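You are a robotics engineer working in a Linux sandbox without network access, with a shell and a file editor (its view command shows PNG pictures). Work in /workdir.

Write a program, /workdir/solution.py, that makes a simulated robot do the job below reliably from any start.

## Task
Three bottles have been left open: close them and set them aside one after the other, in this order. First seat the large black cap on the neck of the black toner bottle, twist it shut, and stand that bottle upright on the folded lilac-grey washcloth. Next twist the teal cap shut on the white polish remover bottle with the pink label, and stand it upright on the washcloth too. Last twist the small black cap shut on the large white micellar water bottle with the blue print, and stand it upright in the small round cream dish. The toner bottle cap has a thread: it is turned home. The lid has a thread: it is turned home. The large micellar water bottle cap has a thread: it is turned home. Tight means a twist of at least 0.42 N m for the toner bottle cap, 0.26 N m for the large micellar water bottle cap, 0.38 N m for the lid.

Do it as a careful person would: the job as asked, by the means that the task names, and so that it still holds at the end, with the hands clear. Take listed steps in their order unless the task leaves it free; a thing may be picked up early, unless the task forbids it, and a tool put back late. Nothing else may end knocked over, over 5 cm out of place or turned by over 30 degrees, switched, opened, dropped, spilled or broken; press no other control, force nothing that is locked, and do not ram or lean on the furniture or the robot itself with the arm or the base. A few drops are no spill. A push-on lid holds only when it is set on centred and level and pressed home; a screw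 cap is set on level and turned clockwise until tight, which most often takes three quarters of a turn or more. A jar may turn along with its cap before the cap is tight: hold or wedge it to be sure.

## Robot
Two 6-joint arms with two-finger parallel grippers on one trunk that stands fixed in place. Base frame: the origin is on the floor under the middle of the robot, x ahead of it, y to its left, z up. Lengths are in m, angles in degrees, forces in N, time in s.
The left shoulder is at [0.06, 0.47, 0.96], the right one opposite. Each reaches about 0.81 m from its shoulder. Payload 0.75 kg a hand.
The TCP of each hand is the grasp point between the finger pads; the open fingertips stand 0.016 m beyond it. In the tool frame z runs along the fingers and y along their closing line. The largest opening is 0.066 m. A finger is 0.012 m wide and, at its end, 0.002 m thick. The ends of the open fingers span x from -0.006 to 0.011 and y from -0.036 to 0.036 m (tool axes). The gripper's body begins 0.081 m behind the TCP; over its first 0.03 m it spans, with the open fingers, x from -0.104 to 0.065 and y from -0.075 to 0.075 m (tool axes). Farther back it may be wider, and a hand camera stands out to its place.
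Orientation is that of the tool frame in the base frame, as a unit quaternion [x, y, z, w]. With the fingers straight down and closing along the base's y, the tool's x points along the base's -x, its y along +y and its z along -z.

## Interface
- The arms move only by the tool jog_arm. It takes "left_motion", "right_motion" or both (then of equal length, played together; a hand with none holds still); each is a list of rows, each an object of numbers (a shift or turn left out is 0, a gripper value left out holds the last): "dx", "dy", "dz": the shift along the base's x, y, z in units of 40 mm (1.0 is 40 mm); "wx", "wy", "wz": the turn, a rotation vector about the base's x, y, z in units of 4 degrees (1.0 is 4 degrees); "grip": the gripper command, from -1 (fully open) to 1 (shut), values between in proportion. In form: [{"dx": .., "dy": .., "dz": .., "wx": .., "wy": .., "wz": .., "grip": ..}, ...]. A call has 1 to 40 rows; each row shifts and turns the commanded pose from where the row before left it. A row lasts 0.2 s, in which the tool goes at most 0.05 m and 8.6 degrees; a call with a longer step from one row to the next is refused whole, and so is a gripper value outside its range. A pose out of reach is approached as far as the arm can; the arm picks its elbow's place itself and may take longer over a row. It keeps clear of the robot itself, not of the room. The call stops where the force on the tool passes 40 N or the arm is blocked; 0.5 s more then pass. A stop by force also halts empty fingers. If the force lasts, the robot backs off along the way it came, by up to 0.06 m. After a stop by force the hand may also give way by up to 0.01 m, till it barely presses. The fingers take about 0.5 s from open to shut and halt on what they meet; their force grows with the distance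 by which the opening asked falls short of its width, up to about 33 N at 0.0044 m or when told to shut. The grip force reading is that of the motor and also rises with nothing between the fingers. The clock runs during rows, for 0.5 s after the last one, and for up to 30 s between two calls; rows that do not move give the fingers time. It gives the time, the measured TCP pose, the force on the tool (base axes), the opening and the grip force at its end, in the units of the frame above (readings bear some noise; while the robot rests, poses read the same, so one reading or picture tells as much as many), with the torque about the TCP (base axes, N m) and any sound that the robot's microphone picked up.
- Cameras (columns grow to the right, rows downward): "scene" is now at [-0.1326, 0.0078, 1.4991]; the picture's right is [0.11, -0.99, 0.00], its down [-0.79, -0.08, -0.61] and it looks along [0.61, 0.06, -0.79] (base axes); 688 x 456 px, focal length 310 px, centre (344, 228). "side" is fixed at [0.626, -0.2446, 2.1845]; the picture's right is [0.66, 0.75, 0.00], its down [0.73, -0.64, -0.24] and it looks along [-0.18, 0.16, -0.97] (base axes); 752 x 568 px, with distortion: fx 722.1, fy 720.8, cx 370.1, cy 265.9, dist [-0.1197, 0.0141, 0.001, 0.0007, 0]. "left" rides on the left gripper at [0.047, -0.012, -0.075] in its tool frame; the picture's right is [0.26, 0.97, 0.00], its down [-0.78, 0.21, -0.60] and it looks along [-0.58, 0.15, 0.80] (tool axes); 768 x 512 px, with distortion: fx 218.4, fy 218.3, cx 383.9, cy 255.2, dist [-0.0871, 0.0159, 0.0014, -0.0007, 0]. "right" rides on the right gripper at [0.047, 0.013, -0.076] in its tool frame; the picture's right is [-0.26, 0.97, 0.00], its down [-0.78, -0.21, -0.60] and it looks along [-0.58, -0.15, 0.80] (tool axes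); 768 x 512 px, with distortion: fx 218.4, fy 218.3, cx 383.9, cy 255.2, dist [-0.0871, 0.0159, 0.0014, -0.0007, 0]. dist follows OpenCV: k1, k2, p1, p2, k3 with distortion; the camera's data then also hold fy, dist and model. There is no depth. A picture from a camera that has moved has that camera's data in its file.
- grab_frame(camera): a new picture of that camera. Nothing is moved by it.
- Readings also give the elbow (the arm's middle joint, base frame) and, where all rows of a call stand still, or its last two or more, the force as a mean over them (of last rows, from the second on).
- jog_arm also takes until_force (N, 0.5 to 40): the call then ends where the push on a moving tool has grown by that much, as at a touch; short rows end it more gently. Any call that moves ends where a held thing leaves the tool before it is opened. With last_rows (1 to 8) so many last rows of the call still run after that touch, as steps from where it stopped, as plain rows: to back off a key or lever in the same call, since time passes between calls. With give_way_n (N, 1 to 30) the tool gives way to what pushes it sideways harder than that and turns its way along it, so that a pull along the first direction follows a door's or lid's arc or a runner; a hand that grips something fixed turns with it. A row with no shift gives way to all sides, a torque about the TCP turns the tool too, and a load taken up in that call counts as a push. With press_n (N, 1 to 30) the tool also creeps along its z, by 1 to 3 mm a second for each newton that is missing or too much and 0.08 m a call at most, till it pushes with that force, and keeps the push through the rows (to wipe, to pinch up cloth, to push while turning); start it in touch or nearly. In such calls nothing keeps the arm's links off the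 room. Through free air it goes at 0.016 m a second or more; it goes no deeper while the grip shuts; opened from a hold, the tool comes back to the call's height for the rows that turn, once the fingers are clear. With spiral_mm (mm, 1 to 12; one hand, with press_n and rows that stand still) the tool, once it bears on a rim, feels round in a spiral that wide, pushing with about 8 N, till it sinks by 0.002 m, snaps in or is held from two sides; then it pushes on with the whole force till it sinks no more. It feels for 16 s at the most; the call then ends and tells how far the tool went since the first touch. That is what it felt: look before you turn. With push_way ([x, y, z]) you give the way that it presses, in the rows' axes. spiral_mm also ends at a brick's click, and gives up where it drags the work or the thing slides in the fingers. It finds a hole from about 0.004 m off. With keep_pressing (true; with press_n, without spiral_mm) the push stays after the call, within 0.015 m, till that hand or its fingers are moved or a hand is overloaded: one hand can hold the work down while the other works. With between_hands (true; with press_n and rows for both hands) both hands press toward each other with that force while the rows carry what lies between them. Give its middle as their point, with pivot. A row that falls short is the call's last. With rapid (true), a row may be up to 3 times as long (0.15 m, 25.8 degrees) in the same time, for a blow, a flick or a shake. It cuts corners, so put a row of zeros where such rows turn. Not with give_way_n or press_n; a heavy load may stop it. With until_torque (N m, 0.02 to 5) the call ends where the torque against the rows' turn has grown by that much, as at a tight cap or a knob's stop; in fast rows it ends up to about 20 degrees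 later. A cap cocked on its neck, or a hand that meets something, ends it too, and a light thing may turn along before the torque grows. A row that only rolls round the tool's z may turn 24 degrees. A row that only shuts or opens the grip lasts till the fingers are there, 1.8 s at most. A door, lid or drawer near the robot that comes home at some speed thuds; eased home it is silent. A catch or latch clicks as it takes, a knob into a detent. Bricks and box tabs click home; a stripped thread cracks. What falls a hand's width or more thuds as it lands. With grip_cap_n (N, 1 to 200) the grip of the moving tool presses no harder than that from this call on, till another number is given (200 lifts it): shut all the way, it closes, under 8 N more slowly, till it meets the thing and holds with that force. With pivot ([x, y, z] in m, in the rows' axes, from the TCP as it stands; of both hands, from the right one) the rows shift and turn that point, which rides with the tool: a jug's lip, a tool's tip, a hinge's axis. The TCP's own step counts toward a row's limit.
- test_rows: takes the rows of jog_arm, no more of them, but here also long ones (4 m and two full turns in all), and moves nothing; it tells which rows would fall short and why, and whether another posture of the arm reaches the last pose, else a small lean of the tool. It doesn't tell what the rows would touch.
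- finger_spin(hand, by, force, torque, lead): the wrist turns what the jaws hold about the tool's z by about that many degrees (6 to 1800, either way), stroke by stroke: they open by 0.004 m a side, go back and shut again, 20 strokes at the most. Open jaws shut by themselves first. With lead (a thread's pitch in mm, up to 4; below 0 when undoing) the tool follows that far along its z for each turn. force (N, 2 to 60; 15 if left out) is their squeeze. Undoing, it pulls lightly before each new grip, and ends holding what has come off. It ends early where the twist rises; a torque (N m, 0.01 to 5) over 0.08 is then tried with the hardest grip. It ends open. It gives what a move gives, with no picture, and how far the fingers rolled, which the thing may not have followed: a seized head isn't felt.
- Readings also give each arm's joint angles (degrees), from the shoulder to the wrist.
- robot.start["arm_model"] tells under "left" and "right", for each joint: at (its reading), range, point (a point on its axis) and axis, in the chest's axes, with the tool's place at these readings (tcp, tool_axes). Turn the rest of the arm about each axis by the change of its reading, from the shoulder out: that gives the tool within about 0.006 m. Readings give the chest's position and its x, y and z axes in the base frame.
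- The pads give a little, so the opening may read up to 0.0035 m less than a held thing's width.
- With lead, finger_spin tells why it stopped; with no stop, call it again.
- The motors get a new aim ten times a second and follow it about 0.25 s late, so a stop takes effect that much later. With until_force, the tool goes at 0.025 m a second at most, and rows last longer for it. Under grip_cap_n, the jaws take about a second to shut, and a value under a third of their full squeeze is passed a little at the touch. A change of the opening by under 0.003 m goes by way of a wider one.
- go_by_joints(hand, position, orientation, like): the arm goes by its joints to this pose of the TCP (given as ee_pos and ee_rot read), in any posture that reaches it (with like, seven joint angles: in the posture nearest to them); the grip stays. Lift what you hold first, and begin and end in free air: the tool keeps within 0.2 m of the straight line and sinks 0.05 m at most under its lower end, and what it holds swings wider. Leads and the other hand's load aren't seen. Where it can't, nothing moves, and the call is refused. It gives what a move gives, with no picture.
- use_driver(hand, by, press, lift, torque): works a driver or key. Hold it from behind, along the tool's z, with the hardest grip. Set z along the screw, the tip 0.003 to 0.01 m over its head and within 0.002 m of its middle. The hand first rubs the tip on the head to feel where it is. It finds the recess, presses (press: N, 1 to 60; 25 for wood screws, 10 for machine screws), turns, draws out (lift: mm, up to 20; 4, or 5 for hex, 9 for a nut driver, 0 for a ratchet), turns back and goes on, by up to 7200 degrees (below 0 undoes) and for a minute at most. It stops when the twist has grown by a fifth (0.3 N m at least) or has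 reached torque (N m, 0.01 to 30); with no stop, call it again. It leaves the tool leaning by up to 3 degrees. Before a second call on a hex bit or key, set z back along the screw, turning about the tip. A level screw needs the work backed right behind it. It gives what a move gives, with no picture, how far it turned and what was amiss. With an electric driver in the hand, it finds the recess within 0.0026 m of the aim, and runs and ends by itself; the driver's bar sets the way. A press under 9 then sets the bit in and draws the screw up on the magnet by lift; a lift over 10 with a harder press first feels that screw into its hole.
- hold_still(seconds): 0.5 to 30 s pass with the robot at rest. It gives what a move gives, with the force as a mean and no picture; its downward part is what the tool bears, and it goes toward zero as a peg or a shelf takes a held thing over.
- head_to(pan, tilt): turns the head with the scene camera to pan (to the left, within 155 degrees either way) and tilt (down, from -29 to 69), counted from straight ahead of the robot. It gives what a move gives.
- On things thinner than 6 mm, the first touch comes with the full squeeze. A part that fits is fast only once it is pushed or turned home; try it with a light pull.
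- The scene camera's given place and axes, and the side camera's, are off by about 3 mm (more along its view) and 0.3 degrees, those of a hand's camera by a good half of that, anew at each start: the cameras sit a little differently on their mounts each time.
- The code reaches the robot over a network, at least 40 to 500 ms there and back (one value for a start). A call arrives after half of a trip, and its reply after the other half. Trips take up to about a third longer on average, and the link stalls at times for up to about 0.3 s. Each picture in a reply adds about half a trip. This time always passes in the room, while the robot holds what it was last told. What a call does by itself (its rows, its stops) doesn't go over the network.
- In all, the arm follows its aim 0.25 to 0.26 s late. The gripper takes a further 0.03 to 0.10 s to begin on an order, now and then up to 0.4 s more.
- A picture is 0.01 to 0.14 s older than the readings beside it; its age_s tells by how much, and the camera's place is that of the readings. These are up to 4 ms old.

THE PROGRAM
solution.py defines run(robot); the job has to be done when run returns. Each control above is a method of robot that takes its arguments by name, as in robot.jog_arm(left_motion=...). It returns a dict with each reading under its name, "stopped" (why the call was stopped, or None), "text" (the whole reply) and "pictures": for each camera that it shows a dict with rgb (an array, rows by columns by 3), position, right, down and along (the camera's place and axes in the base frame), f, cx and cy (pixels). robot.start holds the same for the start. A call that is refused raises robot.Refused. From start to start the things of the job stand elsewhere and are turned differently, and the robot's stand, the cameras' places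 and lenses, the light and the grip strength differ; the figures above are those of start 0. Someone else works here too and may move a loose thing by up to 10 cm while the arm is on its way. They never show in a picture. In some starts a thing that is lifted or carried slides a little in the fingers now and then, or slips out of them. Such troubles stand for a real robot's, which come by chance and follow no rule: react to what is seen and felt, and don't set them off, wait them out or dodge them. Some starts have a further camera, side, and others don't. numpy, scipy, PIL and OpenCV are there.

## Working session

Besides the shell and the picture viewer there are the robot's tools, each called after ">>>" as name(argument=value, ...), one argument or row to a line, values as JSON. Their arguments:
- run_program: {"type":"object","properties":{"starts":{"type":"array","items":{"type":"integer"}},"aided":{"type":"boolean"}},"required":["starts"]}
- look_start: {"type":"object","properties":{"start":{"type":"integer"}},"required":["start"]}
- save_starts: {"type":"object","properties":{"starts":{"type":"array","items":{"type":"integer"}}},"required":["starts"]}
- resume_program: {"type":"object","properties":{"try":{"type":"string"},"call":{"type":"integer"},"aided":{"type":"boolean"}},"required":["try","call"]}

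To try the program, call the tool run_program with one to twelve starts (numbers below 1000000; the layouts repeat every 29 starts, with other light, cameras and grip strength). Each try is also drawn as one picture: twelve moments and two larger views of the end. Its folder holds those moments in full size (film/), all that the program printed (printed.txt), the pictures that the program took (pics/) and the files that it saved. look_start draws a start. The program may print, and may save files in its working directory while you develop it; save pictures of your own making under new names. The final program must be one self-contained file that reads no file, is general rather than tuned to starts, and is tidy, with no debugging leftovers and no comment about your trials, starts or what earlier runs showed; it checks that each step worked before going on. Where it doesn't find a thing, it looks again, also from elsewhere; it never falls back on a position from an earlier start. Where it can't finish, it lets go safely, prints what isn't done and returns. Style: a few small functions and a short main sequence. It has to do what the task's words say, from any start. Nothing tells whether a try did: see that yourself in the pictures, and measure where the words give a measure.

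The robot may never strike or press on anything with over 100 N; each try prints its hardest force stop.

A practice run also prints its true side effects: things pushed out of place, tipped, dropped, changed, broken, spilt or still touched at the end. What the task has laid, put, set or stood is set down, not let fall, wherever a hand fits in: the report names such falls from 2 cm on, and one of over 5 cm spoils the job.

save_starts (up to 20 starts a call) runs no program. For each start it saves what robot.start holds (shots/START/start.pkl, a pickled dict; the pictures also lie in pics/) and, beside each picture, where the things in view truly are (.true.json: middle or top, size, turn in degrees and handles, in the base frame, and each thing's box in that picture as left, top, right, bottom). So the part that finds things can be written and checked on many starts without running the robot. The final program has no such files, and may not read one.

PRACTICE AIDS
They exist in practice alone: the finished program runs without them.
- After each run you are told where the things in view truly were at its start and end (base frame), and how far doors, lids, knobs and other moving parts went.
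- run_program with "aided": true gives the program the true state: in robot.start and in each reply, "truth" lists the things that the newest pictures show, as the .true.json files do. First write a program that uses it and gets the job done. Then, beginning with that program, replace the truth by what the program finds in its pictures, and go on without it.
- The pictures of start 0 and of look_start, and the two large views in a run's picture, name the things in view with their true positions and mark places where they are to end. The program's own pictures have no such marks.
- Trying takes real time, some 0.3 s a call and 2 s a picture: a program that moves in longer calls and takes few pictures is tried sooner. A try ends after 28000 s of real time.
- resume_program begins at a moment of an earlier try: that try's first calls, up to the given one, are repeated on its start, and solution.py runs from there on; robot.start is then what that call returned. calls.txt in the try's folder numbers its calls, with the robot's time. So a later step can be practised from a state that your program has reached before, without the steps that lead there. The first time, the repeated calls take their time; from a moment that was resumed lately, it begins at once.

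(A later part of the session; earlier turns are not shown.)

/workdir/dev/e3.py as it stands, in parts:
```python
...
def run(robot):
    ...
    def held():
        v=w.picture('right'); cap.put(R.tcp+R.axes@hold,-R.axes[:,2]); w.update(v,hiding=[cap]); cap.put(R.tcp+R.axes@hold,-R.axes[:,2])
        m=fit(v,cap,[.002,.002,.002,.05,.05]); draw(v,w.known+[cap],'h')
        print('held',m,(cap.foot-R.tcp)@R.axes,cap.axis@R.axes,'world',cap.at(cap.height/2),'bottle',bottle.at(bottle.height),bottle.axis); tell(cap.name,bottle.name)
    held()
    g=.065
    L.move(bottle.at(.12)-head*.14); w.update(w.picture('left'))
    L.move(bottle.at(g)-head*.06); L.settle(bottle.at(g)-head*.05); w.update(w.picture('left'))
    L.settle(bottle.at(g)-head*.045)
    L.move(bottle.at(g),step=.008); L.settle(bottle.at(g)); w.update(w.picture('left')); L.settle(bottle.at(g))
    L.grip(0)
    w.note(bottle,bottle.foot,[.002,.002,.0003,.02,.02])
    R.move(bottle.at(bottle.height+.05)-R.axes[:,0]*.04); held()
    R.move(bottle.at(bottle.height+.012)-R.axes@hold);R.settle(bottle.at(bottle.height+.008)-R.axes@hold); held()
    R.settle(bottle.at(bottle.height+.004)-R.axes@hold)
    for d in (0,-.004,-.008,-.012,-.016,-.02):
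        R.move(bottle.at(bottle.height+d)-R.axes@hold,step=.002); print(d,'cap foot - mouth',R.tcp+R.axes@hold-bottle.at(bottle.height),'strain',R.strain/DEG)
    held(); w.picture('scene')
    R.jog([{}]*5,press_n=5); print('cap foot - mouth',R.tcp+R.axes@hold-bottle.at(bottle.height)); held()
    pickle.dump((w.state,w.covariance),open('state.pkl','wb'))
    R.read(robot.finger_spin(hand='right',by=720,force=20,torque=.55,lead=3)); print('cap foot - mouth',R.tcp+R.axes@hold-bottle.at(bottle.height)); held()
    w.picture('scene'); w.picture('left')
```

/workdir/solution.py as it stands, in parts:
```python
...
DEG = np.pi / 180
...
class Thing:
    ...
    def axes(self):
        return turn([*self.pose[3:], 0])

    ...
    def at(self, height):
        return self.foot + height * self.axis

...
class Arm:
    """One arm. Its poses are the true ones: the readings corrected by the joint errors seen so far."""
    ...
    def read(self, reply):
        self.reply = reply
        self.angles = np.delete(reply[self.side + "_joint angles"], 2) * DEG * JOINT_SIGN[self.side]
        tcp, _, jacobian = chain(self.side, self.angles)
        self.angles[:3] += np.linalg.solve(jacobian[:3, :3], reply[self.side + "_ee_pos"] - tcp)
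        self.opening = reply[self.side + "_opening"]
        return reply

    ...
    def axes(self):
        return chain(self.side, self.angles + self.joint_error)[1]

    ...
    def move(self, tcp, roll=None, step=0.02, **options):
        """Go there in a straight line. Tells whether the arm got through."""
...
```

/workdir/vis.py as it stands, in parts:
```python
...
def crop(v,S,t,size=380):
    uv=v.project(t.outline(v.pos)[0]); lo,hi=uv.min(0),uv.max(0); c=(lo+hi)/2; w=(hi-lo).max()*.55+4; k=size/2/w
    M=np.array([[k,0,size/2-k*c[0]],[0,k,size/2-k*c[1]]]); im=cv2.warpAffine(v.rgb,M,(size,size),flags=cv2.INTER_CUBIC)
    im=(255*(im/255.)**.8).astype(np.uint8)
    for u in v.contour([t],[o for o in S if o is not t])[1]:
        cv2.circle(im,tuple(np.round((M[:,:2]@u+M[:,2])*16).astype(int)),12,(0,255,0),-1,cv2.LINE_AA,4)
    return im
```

>>> run_program(
  starts=[0],
  aided=true,
)

```text
start 0: the program ran to its end; ended at 124 s after 61 calls; force stops 1, the hardest at 40 N; side effects: toner is still touched; picture: runs/005_start0/film.png
truly, at the start (base frame, m): toner bottle middle [0.4, -0.158, 0.898], turned 88.0 degrees; washcloth middle [0.589, 0.177, 0.825], its own corners [[0.654, 0.322, 0.823], [0.438, 0.142, 0.823], [0.441, 0.136, 0.829], [0.656, 0.316, 0.829]], 53% lying open; polish remover bottle middle [0.511, -0.196, 0.886], turned -155.0 degrees; large micellar water bottle middle [0.528, -0.327, 0.887], turned 59.0 degrees; trinket dish middle [0.45, -0.017, 0.837], turned -53.0 degrees; toner bottle cap middle [0.304, -0.078, 0.84], turned -135.0 degrees; lid middle [0.346, -0.035, 0.829], turned -135.0 degrees; large micellar water bottle cap middle [0.396, -0.071, 0.829], turned -135.0 degrees; door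 knob middle [0.57, -0.591, 0.977], turned to -0.0 degrees (shut 0.0, open 50.0)
truly, at the end (base frame, m): toner bottle middle [0.402, -0.158, 0.899], turned 89.0 degrees; washcloth middle [0.589, 0.177, 0.825], its own corners [[0.654, 0.322, 0.823], [0.438, 0.142, 0.823], [0.441, 0.136, 0.829], [0.656, 0.316, 0.829]], 53% lying open; polish remover bottle middle [0.511, -0.196, 0.886], turned -155.0 degrees; large micellar water bottle middle [0.528, -0.327, 0.887], turned 59.0 degrees; trinket dish middle [0.45, -0.017, 0.837], turned -53.0 degrees; toner bottle cap middle [0.446, -0.177, 0.84], turned -26.0 degrees; large micellar water bottle cap middle [0.396, -0.071, 0.829], turned -135.0 degrees; lid middle [0.346, -0.035, 0.829], turned -135.0 degrees; cold tap middle [0.847, -0.167, 0.866], turned to 0.0 degrees (shut 0.0, open 120.0)
truly, parts that move: door knob turns from 0 (shut) to 50 (open) degrees: -0 at the start, -0 to -0 on the way, -0 at the end; cold tap turns from 0 (shut) to 120 (open) degrees: 0 at the start, 0 to 0 on the way, 0 at the end
 [0.4037, -0.1471, 1.0049] F [2.3, 3.6, 1.9] T [0.0, -0.08, -0.02] o 0.0374 29.4 q [0.3, 83.8, -40.0] stopped in row 5 (right hand): the force on the tool passed its limit at 40 N (the readings are from after the stop); the commanded pose is now the measured one
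-0.02 cap foot - mouth [-0.0001  0.0062 -0.0078] strain [-0.4801  0.5177  0.478  -0.5248  0.1977 -0.08  ]
#54 LOOK right shift [-0.4  0.1  0.5] [0.01 0.03 0.01] {'toner b': 0.66, 'polish ': 0.88, 'dish': 0.34} [-0.4   0.2  -0.11  0.24  1.02 -5.45] [-0.6 -0.8 -2.1]
held 0.19830302654047977 [ 0.0032 -0.0011  0.0347] [ 0.0118 -0.0234 -0.9997] world [ 0.405  -0.154   0.9889] bottle [ 0.4047 -0.1584  0.976 ] [ 0.0185 -0.0005  0.9998]
   TRUE large black cap {'centre': [0.405, -0.145, 0.995], 'yaw': -156.0, 'tilt': 66, 'foot_top_z': [0.961, 1.029]}
   TRUE toner bottle {'centre': [0.404, -0.158, 0.898], 'yaw': 89.0, 'tilt': 1, 'foot_top_z': [0.82, 0.977]}
#56 97s {'right_motion': 5, 'press_n': 5} p [0.404, -0.1449, 1.0041] F [8.8, 9.4, 11.6] T [-0.33, 0.32, -0.04] o 0.0374 29.2 q [0.6, 82.9, -40.0]
cap foot - mouth [-0.0004  0.0091 -0.0082]
#57 LOOK right shift [-0.2  0.1  0.2] [0.   0.02 0.01] {'toner b': 0.61, 'polish ': 0.88, 'dish': 0.26} [-0.38  0.19 -0.13  0.25  1.07 -5.44] [-0.6 -0.8 -2.1]
held 0.18168275517015617 [ 0.0024 -0.0011  0.0348] [-0.0016 -0.007  -1.    ] world [ 0.4048 -0.1504  0.9883] bottle [ 0.4048 -0.1584  0.976 ] [0.0186 0.0003 0.9998]
   TRUE large black cap {'centre': [0.405, -0.143, 0.994], 'yaw': -156.0, 'tilt': 67, 'foot_top_z': [0.96, 1.028]}
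   TRUE toner bottle {'centre': [0.404, -0.158, 0.898], 'yaw': 89.0, 'tilt': 1, 'foot_top_z': [0.82, 0.976]}
#58 121s finger_spin{'by': 720, 'force': 20, 'torque': 0.55, 'lead': 3} p [0.4112, -0.1605, 1.0078] F [2.4, 2.0, 1.2] T [-0.11, 0.04, -0.01] o 0.0 13.1 q [-0.1, 83.7, 172.3] heard: thud fingers rolled: 190.0 strokes: 2
cap foot - mouth [ 0.0078 -0.0031 -0.004 ]
#59 LOOK right shift [ 0.6  0.2 -1.5] [ 0.1   0.13 -0.19] {'toner b': 0.55, 'polish ': 0.8, 'micella': 0.86, 'dish': 0.75, 'teal ca': 0.17} [-0.48  0.35 -0.09  0.41  0.9  -5.35] [-0.6 -0.6 -2.2]
held 0.35308777922067813 [0.0023 0.0002 0.035 ] [-0.0043 -0.0032 -1.    ] world [ 0.4127 -0.1619  0.9905] bottle [ 0.4051 -0.1582  0.976 ] [0.0194 0.0002 0.9998]
   TRUE large black cap {'centre': [0.446, -0.177, 0.84], 'yaw': -26.0, 'tilt': 91, 'foot_top_z': [0.812, 0.867]}
   TRUE toner bottle {'centre': [0.402, -0.158, 0.899], 'yaw': 89.0, 'tilt': 2, 'foot_top_z': [0.82, 0.978]}
```

```bash
cd /workdir; sed -e "s/_motion'//; s/{'//" runs/005_start0/printed.txt | cut -c1-210 | sed -n '1,75p'; cat > m.py <<'E'
import sys,glob,cv2,numpy as np
# m.py run cols scale crop(x0,y0,x1,y1 fractions or -) patterns...
run=sorted(glob.glob(f'/workdir/runs/{sys.argv[1]}*'))[0]; n=int(sys.argv[2]); W=int(sys.argv[3])
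c=[0,0,1,1] if sys.argv[4]=='-' else list(map(float,sys.argv[4].split(',')))
ims=[]
for p in sys.argv[5:]:
    for f in sorted(glob.glob(f'{run}/{p}')):
        im=cv2.imread(f); h,w=im.shape[:2]; im=im[int(c[1]*h):int(c[3]*h),int(c[0]*w):int(c[2]*w)]
        H=int(W*(c[3]-c[1])/(c[2]-c[0])*2/3); im=cv2.resize(im,(W,H),interpolation=cv2.INTER_AREA if im.shape[1]>W else cv2.INTER_CUBIC)
        cv2.putText(im,f.split('/')[-1][:-4],(4,14),0,.5,(0,255,255),1); ims.append(im)
while len(ims)%n: ims.append(ims[0]*0)
cv2.imwrite('/workdir/v.png',np.vstack([np.hstack(ims[i:i+n]) for i in range(0,len(ims),n)]))
E
python3 m.py 005 3 520 .25,.05,.75,.75 'fit_02*' 'fit_03*left*' 'fit_04*righth*'
```

```text
#1 1s left: 3} p [0.3005, 0.0775, 1.0783] F [12.1, -21.2, 9.5] T [0.18, 0.21, 0.02] o 0.0659 0.1 q [0.0, 101.8, 62.5]
#2 LOOK left shift [-1.2  4.   1.1] [ 1.63 -0.62  0.64] toner b': 0.76, 'dish': 0.48, 'large b': 0.93, 'teal ca': 0.84, 'small b': 0.97} [-0.46 -0.01 -0.18  1.4   1.27 -0.8 ] [ 0.1 -0.2 -0.2]
#3 6s go_by_joints{} p [0.4041, 0.1548, 1.0272] F [9.7, -11.1, -2.7] T [0.21, 0.3, 0.04] o 0.0659 0.1 q [-0.4, -31.0, 0.7]
#4 9s right: 10} p [0.3755, -0.1111, 1.0368] F [-13.6, -15.9, -8.5] T [0.26, -0.24, 0.0] o 0.0659 0.1 q [-0.2, 96.6, 0.2]
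#5 LOOK right shift [ 1.  -3.6 -1. ] [-0.79  0.95  4.95] toner b': 0.71, 'polish ': 0.63, 'micella': 0.85, 'dish': 0.85, 'large b': 0.9, 'teal ca': 0.84, 'small b': 0.76} [-0.41  0.51 -0.61  0.07  1.31 -5.35] [
#6 16s right: 19} p [0.3757, -0.1064, 1.0366] F [-13.7, -16.5, -8.0] T [0.4, -0.17, 0.02] o 0.0659 0.0 q [0.3, 93.9, 129.6]
#7 LOOK right shift [-0.6  0.1  0.2] [0.05 0.14 0.01] toner b': 0.65, 'micella': 0.79, 'dish': 0.85, 'large b': 0.87, 'teal ca': 0.61, 'small b': 0.94} [-0.4   0.48 -0.6   0.21  1.38 -5.34] [-0.8 -0.8 -0.3]
#8 25s right: 35} p [0.3751, -0.1064, 1.0419] F [-4.0, -3.4, 3.2] T [-0.23, 0.14, -0.03] o 0.0659 0.1 q [-0.1, 94.8, -109.6]
#9 LOOK right shift [ 0.2 -0.   0.5] [ 0.04 -0.08 -0.06] toner b': 0.76, 'dish': 0.96, 'large b': 0.83, 'teal ca': 0.85, 'small b': 0.75} [-0.4   0.45 -0.63  0.17  1.36 -5.29] [-0.8 -0.7 -0.3]
#10 29s right: 10} p [0.3038, -0.0742, 1.0193] F [12.1, 18.1, 5.5] T [-0.31, 0.22, 0.04] o 0.0659 0.1 q [-0.1, 88.4, -40.6]
#11 31s right: 6} p [0.3021, -0.0732, 0.9026] F [3.0, 2.0, 6.3] T [-0.27, 0.23, 0.01] o 0.0659 0.1 q [-0.1, 67.8, -40.1]
#12 LOOK right shift [-0.3 -2.1 -1.7] [-0.14  0.05 -0.16] toner b': 0.73, 'dish': 0.97, 'large b': 0.76, 'teal ca': 0.92, 'small b': 0.82} [-0.49  0.31 -0.05  0.14  1.07 -5.2 ] [-0.6 -0.8 -1.8]
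#13 33s right: 3} p [0.3017, -0.0732, 0.8902] F [-2.5, -5.4, 2.6] T [0.16, -0.04, -0.02] o 0.0659 0.0 q [-0.1, 66.3, -40.1]
#14 34s right: 1} p [0.3025, -0.0739, 0.8905] F [-0.5, -1.5, -8.4] T [0.37, -0.16, -0.04] o 0.0659 0.1 q [-0.5, 66.4, -40.1]
#15 35s right: 1} p [0.3028, -0.0724, 0.8927] F [-0.9, -1.2, -7.7] T [0.3, -0.27, 0.08] o 0.0659 0.1 q [-0.3, 66.7, -40.0]
#16 37s right: 5} p [0.3034, -0.0718, 0.8554] F [1.1, 3.3, 5.2] T [-0.37, 0.13, 0.11] o 0.0659 0.1 q [0.1, 60.9, -40.2]
#17 38s right: 1} p [0.3022, -0.073, 0.8517] F [3.2, 3.5, 3.7] T [-0.34, 0.28, -0.01] o 0.0659 0.1 q [0.0, 60.4, -40.1]
#18 40s right: 1} p [0.3027, -0.0739, 0.8527] F [1.0, 0.9, -8.4] T [0.31, -0.15, -0.03] o 0.0659 0.0 q [-0.3, 60.7, -39.9]
#19 41s right: 1} p [0.3029, -0.0725, 0.8558] F [-0.9, -1.6, -8.3] T [0.31, -0.31, 0.01] o 0.0659 0.1 q [-0.3, 60.9, -39.9]
#20 LOOK right shift [ 0.1 -0.   0. ] [ 0.01  0.01 -0.04] dish': 0.82, 'large b': 0.76, 'teal ca': 0.82, 'small b': 0.69} [-0.51  0.31 -0.06  0.16  1.07 -5.19] [-0.6 -0.8 -1.8]
cap in tool [-0.0001  0.0001  0.0335]
#21 44s right: 2} p [0.3028, -0.0706, 0.8573] F [5.9, 10.0, 0.5] T [-0.29, 0.25, -0.03] o 0.0384 33.3 q [0.1, 60.8, -40.0]
#22 46s right: 10} p [0.302, -0.0728, 1.0467] F [-9.4, -16.2, -8.0] T [0.34, -0.14, 0.0] o 0.0384 33.4 q [-0.3, 94.1, -40.1]
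#23 LOOK right shift [-0.2  0.5 -0.6] [0.11 0.04 0.19] toner b': 0.81, 'polish ': 0.7, 'dish': 0.88, 'teal ca': 0.98, 'small b': 0.78} [-0.5   0.32  0.04  0.25  0.89 -5.36] [-0.6 -0.8 -2.2]
held 0.9381118574118782 [ 0.0013 -0.0008  0.0339] [-0.027  -0.0303 -0.9992] world [ 0.3048 -0.0772  1.0299] bottle [ 0.4005 -0.1584  0.976 ] [ 0.0002 -0.0004  1.    ]
   TRUE large black cap centre': [0.304, -0.078, 1.031], 'yaw': -135.0, 'tilt': 1, 'foot_top_z': [1.01, 1.051]}
   TRUE toner bottle centre': [0.4, -0.158, 0.898], 'yaw': 88.0, 'tilt': 0, 'foot_top_z': [0.82, 0.976]}
#24 51s left: 11} p [0.3404, -0.0306, 0.9389] F [-5.6, 11.8, 3.7] T [-0.33, -0.12, 0.04] o 0.0659 0.0 q [0.3, -37.8, -0.2]
#25 LOOK left shift [-0.3 -1.3 -4.7] [ 0.52  0.06 -0.25] toner b': 0.93, 'polish ': 0.92, 'micella': 0.92, 'dish': 0.11, 'small b': 0.24} [-0.48  0.59 -0.5   1.72  1.48 -0.72] [ 1.9 -0.6 -2.5]
#26 54s left: 5} p [0.3791, -0.1032, 0.8891] F [-6.9, 14.6, 5.3] T [-0.26, -0.18, 0.0] o 0.0659 0.0 q [-0.3, -33.9, 0.8]
#27 55s left: 3} p [0.3838, -0.1117, 0.8885] F [-7.8, 13.1, 5.7] T [0.12, 0.03, -0.05] o 0.0659 0.0 q [0.1, -32.7, 0.3]
#28 56s left: 2} p [0.3845, -0.1111, 0.8886] F [6.8, -16.5, -6.7] T [0.32, 0.21, 0.08] o 0.0659 0.1 q [-0.4, -33.1, 0.9]
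#29 58s left: 2} p [0.3845, -0.1096, 0.8885] F [9.3, -14.4, -10.6] T [-0.21, -0.19, -0.05] o 0.0659 0.3 q [-0.1, -33.1, 0.6]
#30 59s left: 2} p [0.3833, -0.1099, 0.8922] F [9.1, -13.2, -8.7] T [0.36, 0.14, -0.06] o 0.0659 0.1 q [0.7, -32.5, -0.1]
#31 LOOK left shift [ 0.2 -0.4  0.4] [-0.   -0.02 -0.01] toner b': 0.82, 'polish ': 0.67, 'dish': 0.91, 'small b': 0.71} [-0.48  0.59 -0.62  1.73  1.58 -0.72] [ 1.9 -0.7 -2.2]
#32 61s left: 2} p [0.3852, -0.1142, 0.8988] F [-8.9, 14.7, 3.8] T [-0.29, -0.15, 0.05] o 0.0659 0.1 q [0.5, -32.5, 0.2]
#33 62s left: 2} p [0.3856, -0.1143, 0.8926] F [-7.4, 10.6, 5.6] T [-0.12, -0.04, 0.07] o 0.0659 0.0 q [0.2, -32.2, 0.6]
#34 65s left: 6} p [0.4072, -0.1538, 0.8921] F [-11.1, 16.5, 6.2] T [-0.29, -0.11, 0.03] o 0.0659 0.0 q [-1.5, -24.3, 1.7]
#35 LOOK left shift [0.1 0.  0.7] [-0.09 -0.03  0.02] toner b': 0.8, 'polish ': 0.49} [-0.46  0.54 -0.6   1.73  1.52 -0.73] [ 1.9 -0.8 -2. ]
#36 67s left: 2} p [0.4074, -0.1542, 0.892] F [-7.8, 10.8, 7.4] T [0.37, 0.28, 0.08] o 0.041 32.9 q [-1.6, -24.3, 1.8]
#37 69s right: 5} p [0.3517, -0.0864, 1.0361] F [-35.5, -8.2, 0.0] T [0.33, -0.01, 0.47] o 0.0378 31.4 q [2.6, 93.7, -41.8]
#38 LOOK right shift [0.  0.3 0.7] [ 0.1  -0.1   0.15] toner b': 0.4, 'polish ': 0.71, 'dish': 0.72, 'small b': 0.35} [-0.45  0.25 -0.02  0.24  0.88 -5.49] [-0.6 -0.8 -2. ]
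held 0.26067982703420123 [ 0.002  -0.0008  0.035 ] [ 0.0047 -0.0083 -1.    ] world [ 0.3532 -0.0917  1.019 ] bottle [ 0.4002 -0.1584  0.976 ] [0. 0. 1.]
   TRUE large black cap centre': [0.352, -0.087, 1.023], 'yaw': -134.0, 'tilt': 47, 'foot_top_z': [0.988, 1.057]}
   TRUE toner bottle centre': [0.428, -0.144, 0.9], 'yaw': 93.0, 'tilt': 7, 'foot_top_z': [0.819, 0.98]}
#39 72s right: 5} p [0.4399, -0.1828, 1.017] F [17.6, 14.2, 5.4] T [-0.18, 0.35, -0.01] o 0.0381 32.2 q [-2.9, 89.7, -40.3]
#40 76s right: 13} p [0.4026, -0.1531, 1.0212] F [15.6, 13.8, 3.3] T [-0.05, -0.01, 0.0] o 0.0381 31.8 q [-0.2, 89.0, -40.0]
#41 77s right: 1} p [0.3981, -0.1519, 1.022] F [9.4, 8.4, -0.8] T [0.23, -0.17, 0.01] o 0.0381 31.6 q [-0.3, 89.5, -40.1]
#42 78s right: 1} p [0.3981, -0.1515, 1.0203] F [-6.0, -4.5, -0.3] T [-0.05, 0.0, -0.04] o 0.0381 31.8 q [-0.3, 89.3, -40.1]
#43 79s right: 1} p [0.3995, -0.1508, 1.0208] F [-13.7, -11.9, -5.8] T [-0.18, 0.03, -0.03] o 0.0381 31.6 q [-0.3, 89.2, -40.2]
#44 LOOK right shift [-0.1  0.   0.4] [-0.01 -0.03 -0.  ] toner b': 0.82, 'polish ': 0.95, 'micella': 0.98, 'dish': 0.72} [-0.43  0.24 -0.07  0.2   0.93 -5.47] [-0.6 -0.8 -2.1]
held 0.19105399563807435 [0.0013 0.0014 0.0343] [-0.0123  0.0208 -0.9997] world [ 0.3976 -0.1558  1.0049] bottle [ 0.4043 -0.1583  0.976 ] [ 0.0163 -0.0008  0.9999]
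   TRUE large black cap centre': [0.4, -0.151, 1.008], 'yaw': -143.0, 'tilt': 50, 'foot_top_z': [0.974, 1.043]}
   TRUE toner bottle centre': [0.404, -0.157, 0.898], 'yaw': 89.0, 'tilt': 0, 'foot_top_z': [0.82, 0.976]}
#45 81s right: 2} p [0.4056, -0.1517, 1.0172] F [-9.1, -8.0, -2.2] T [-0.35, 0.23, -0.01] o 0.0381 31.7 q [-0.2, 88.3, -40.2]
#46 82s right: 1} p [0.4059, -0.1515, 1.0167] F [-6.8, -7.4, -1.3] T [0.01, -0.1, 0.06] o 0.0381 31.9 q [-0.2, 88.3, -40.2]
#47 83s right: 1} p [0.4047, -0.1522, 1.0163] F [1.0, 0.7, 4.0] T [0.22, -0.36, 0.01] o 0.0381 31.5 q [-0.1, 88.7, -40.2]
#48 85s right: 2} p [0.4038, -0.152, 1.0162] F [14.3, 13.5, 7.5] T [-0.31, 0.29, -0.03] o 0.0381 32.3 q [-0.3, 88.3, -40.1]
0 cap foot - mouth [-0.0006  0.0002  0.0036] strain [ 0.0116 -2.1512  0.3382 -0.0248 -0.7123 -0.08  ]
#49 86s right: 4} p [0.4037, -0.1484, 1.0126] F [8.5, 10.1, 15.6] T [-0.1, 0.37, 0.0] o 0.0381 31.5 q [0.2, 86.7, -40.1]
-0.004 cap foot - mouth [-0.0005  0.0044 -0.    ] strain [-0.3649  0.0698  0.258  -0.2848  0.1148 -0.08  ]
#50 88s right: 5} p [0.4027, -0.1479, 1.0092] F [9.8, 13.3, 21.8] T [-0.06, 0.47, -0.04] o 0.0378 31.0 q [0.3, 85.8, -40.1]
-0.008 cap foot - mouth [-0.0015  0.005  -0.0035] strain [-0.482   0.1613  0.2225 -0.6248  0.2086 -0.08  ]
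#51 90s right: 5} p [0.4027, -0.1483, 1.0069] F [5.1, 12.6, 23.0] T [0.2, 0.38, 0.0] o 0.0378 30.1 q [0.2, 85.0, -40.2]
-0.012 cap foot - mouth [-0.0014  0.0046 -0.0058] strain [-0.4906  0.3954  0.1799 -0.5248  0.2539  0.02  ]
#52 92s right: 6} p [0.4032, -0.1478, 1.0055] F [-5.9, 5.9, 23.1] T [0.59, 0.0, -0.01] o 0.0374 30.0 q [0.2, 84.3, -40.1]
-0.016 cap foot - mouth [-0.0007  0.0053 -0.0072] strain [-0.4801  0.5177  0.478  -0.5248  0.1977 -0.08  ]
#53 94s right: 7} p [0.4037, -0.1471, 1.0049] F [2.3, 3.6, 1.9] T [0.0, -0.08, -0.02] o 0.0374 29.4 q [0.3, 83.8, -40.0] stopped in row 5 (right hand): the force on the tool passed its limit at 40 N (the readin
-0.02 cap foot - mouth [-0.0001  0.0062 -0.0078] strain [-0.4801  0.5177  0.478  -0.5248  0.1977 -0.08  ]
#54 LOOK right shift [-0.4  0.1  0.5] [0.01 0.03 0.01] toner b': 0.66, 'polish ': 0.88, 'dish': 0.34} [-0.4   0.2  -0.11  0.24  1.02 -5.45] [-0.6 -0.8 -2.1]
held 0.19830302654047977 [ 0.0032 -0.0011  0.0347] [ 0.0118 -0.0234 -0.9997] world [ 0.405  -0.154   0.9889] bottle [ 0.4047 -0.1584  0.976 ] [ 0.0185 -0.0005  0.9998]
   TRUE large black cap centre': [0.405, -0.145, 0.995], 'yaw': -156.0, 'tilt': 66, 'foot_top_z': [0.961, 1.029]}
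   TRUE toner bottle centre': [0.404, -0.158, 0.898], 'yaw': 89.0, 'tilt': 1, 'foot_top_z': [0.82, 0.977]}
#56 97s right: 5, 'press_n': 5} p [0.404, -0.1449, 1.0041] F [8.8, 9.4, 11.6] T [-0.33, 0.32, -0.04] o 0.0374 29.2 q [0.6, 82.9, -40.0]
cap foot - mouth [-0.0004  0.0091 -0.0082]
```

View /workdir/v.png

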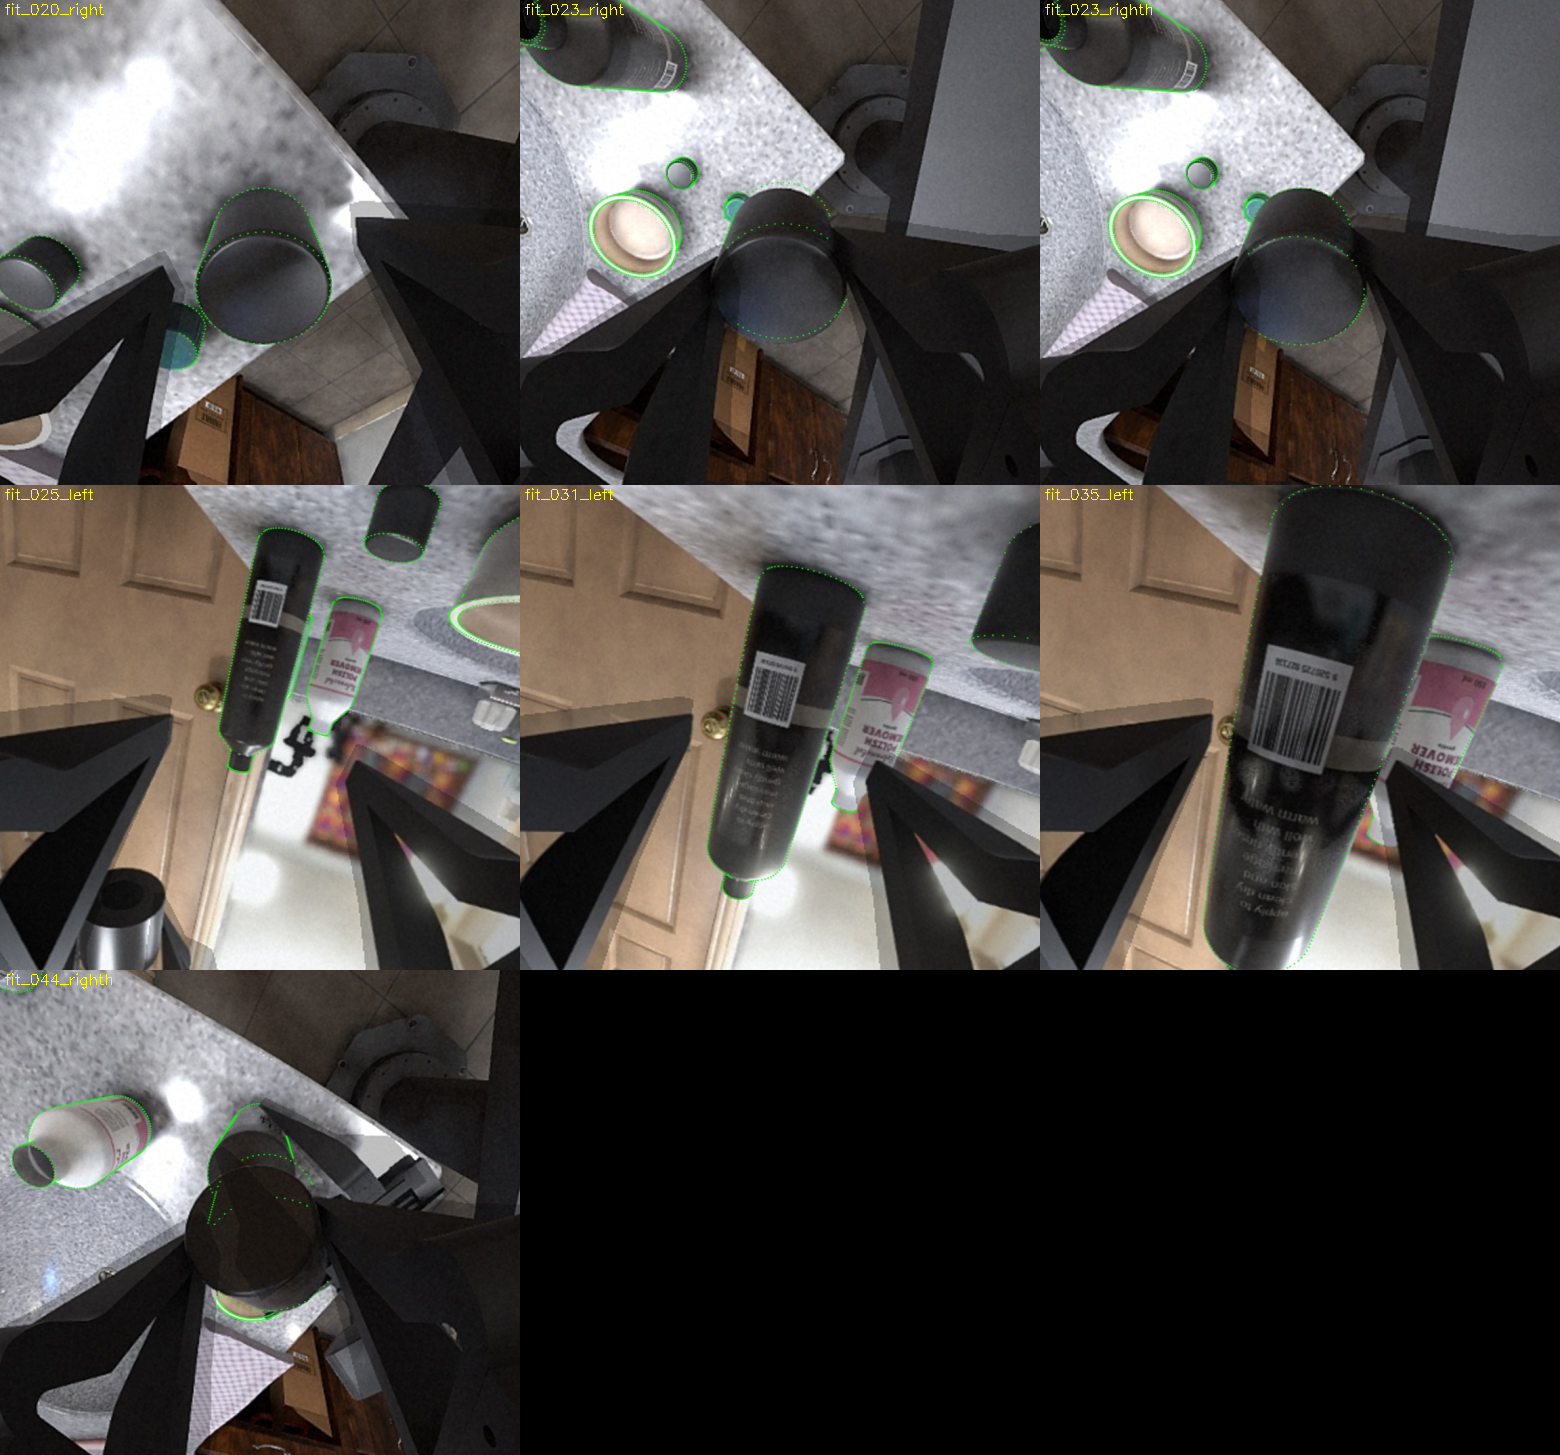

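```bash
cd /workdir && python3 - <<'E'
s=open('dev/e3.py').read()
s=s.replace("    g=.065\n","    g=.065\n    R.move(bottle.at(bottle.height+.075)-R.axes[:,0]*.03); held()\n")
s=s.replace("    R.move(bottle.at(bottle.height+.05)-R.axes[:,0]*.04); held()","    R.move(bottle.at(bottle.height+.05)-R.axes[:,0]*.03); held()")
s=s.replace("R.strain/DEG)\n","R.strain/DEG)\n        if R.strain[1]>.1*DEG: break\n")
open('dev/e3.py','w').write(s)
s=open('dev/debug.py').read()
s+='''
_follow=Arm.follow
def follow(self,path,**k):
    q0=self.angles.copy(); l0=self.lead.copy(); ok=_follow(self,path,**k)
    if ok: LOG.append((NCALL[0],self.side,q0,l0,np.array(path),self.angles.copy(),self.strain.copy(),self.opening)); pickle.dump(LOG,open('moves.pkl','wb'))
    return ok
Arm.follow=follow
'''
open('dev/debug.py','w').write(s)
E
cat src/*.py dev/debug.py dev/e3.py > solution.py
```

```text
(no output)
```

>>> run_program(
  starts=[0],
  aided=true,
)

```text
start 0: the program ran to its end; ended at 154 s after 67 calls; force stops 0; side effects: toner is still touched; picture: runs/006_start0/film.png
truly, at the start (base frame, m): toner bottle middle [0.4, -0.158, 0.898], turned 88.0 degrees; washcloth middle [0.589, 0.177, 0.825], its own corners [[0.654, 0.322, 0.823], [0.438, 0.142, 0.823], [0.441, 0.136, 0.829], [0.656, 0.316, 0.829]], 53% lying open; polish remover bottle middle [0.511, -0.196, 0.886], turned -155.0 degrees; large micellar water bottle middle [0.528, -0.327, 0.887], turned 59.0 degrees; trinket dish middle [0.45, -0.017, 0.837], turned -53.0 degrees; toner bottle cap middle [0.304, -0.078, 0.84], turned -135.0 degrees; lid middle [0.346, -0.035, 0.829], turned -135.0 degrees; large micellar water bottle cap middle [0.396, -0.071, 0.829], turned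 -135.0 degrees; door knob middle [0.57, -0.591, 0.977], turned to -0.0 degrees (shut 0.0, open 50.0)
truly, at the end (base frame, m): toner bottle middle [0.399, -0.157, 0.901], turned 88.0 degrees; washcloth middle [0.589, 0.177, 0.825], its own corners [[0.654, 0.322, 0.823], [0.438, 0.142, 0.823], [0.441, 0.136, 0.829], [0.656, 0.316, 0.829]], 53% lying open; polish remover bottle middle [0.511, -0.196, 0.886], turned -155.0 degrees; large micellar water bottle middle [0.528, -0.327, 0.887], turned 59.0 degrees; trinket dish middle [0.45, -0.017, 0.837], turned -53.0 degrees; toner bottle cap middle [0.4, -0.159, 0.986], turned 20.0 degrees; large micellar water bottle cap middle [0.396, -0.071, 0.829], turned -135.0 degrees; lid middle [0.346, -0.035, 0.829], turned -135.0 degrees; cold tap middle [0.847, -0.167, 0.866], turned to 0.0 degrees (shut 0.0, open 120.0)
truly, parts that move: door knob turns from 0 (shut) to 50 (open) degrees: -0 at the start, -0 to -0 on the way, -0 at the end; cold tap turns from 0 (shut) to 120 (open) degrees: 0 at the start, 0 to 0 on the way, 0 at the end
39.7]
-0.016 cap foot - mouth [-0.0011 -0.0002 -0.011 ] strain [-0.0404 -1.4609 -0.4592 -0.3147 -0.0281 -0.08  ]
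#59 94s {'right_motion': 5} p [0.3998, -0.1544, 0.9992] F [6.4, 7.5, 23.8] T [-0.46, 0.96, 0.0] o 0.0384 33.0 q [0.0, 82.9, -39.7]
-0.02 cap foot - mouth [-0.0004  0.001  -0.0116] strain [-0.0779  0.8893 -0.1554 -0.3147  0.0864 -0.08  ]
#60 LOOK right shift [-0.2 -0.2  0.2] [-0.08  0.02  0.11] {'toner b': 0.58, 'polish ': 0.89, 'dish': 0.55} [-0.41  0.23 -0.16  0.15  1.09 -5.4 ] [-0.6 -0.8 -2.1]
held 0.6782517871551038 [-0.001  -0.0007  0.0319] [-0.0203  0.0016 -0.9998] world [ 0.4004 -0.1569  0.9862] bottle [ 0.4006 -0.1579  0.976 ] [ 0.0025 -0.0018  1.    ]
   TRUE large black cap {'centre': [0.401, -0.156, 0.985], 'yaw': -150.0, 'tilt': 0, 'foot_top_z': [0.965, 1.005]}
   TRUE toner bottle {'centre': [0.401, -0.156, 0.898], 'yaw': 88.0, 'tilt': 0, 'foot_top_z': [0.82, 0.976]}
#62 98s {'right_motion': 5, 'press_n': 5} p [0.3998, -0.1544, 0.9993] F [0.1, 1.8, 15.6] T [-0.18, 0.53, -0.06] o 0.0384 32.8 q [0.0, 83.0, -39.7]
cap foot - mouth [-0.0006  0.0008 -0.0114]
#63 LOOK right shift [-0.1 -0.   0.1] [-0.01  0.02  0.02] {'toner b': 0.64, 'polish ': 0.89, 'micella': 0.96, 'dish': 0.62} [-0.41  0.23 -0.18  0.15  1.12 -5.42] [-0.6 -0.8 -2.1]
held 0.6729371982170692 [-0.001  -0.0006  0.0319] [-0.0201 -0.0001 -0.9998] world [ 0.4002 -0.1569  0.9863] bottle [ 0.4006 -0.1578  0.976 ] [ 0.0022 -0.0025  1.    ]
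   TRUE large black cap {'centre': [0.401, -0.156, 0.985], 'yaw': -150.0, 'tilt': 0, 'foot_top_z': [0.965, 1.005]}
   TRUE toner bottle {'centre': [0.401, -0.156, 0.898], 'yaw': 88.0, 'tilt': 0, 'foot_top_z': [0.82, 0.976]}
#64 151s finger_spin{'by': 720, 'force': 20, 'torque': 0.55, 'lead': 3} p [0.4006, -0.1552, 1.0258] F [-8.5, -6.8, -7.2] T [0.2, -0.37, 0.01] o 0.0656 0.1 q [0.1, 90.0, 175.2] fingers rolled: 192.0 strokes: 4
cap foot - mouth [-0.001  -0.0021  0.0153]
#65 LOOK right shift [ 0.2  0.4 -0.2] [ 0.09 -0.   -0.07] {'toner b': 0.57, 'polish ': 0.84, 'micella': 0.67, 'dish': 0.73, 'teal ca': 0.47} [-0.41  0.27 -0.2   0.21  1.05 -5.35] [-0.6 -0.8 -2.2]
held 0.14552346075822364 [-0.0009 -0.0006  0.034 ] [-0.004  -0.0061 -1.    ] world [ 0.3992 -0.1593  1.0106] bottle [ 0.4005 -0.1576  0.976 ] [ 0.0018 -0.0024  1.    ]
   TRUE large black cap {'centre': [0.4, -0.159, 0.986], 'yaw': 20.0, 'tilt': 1, 'foot_top_z': [0.966, 1.007]}
   TRUE toner bottle {'centre': [0.399, -0.157, 0.901], 'yaw': 88.0, 'tilt': 1, 'foot_top_z': [0.822, 0.979]}
```

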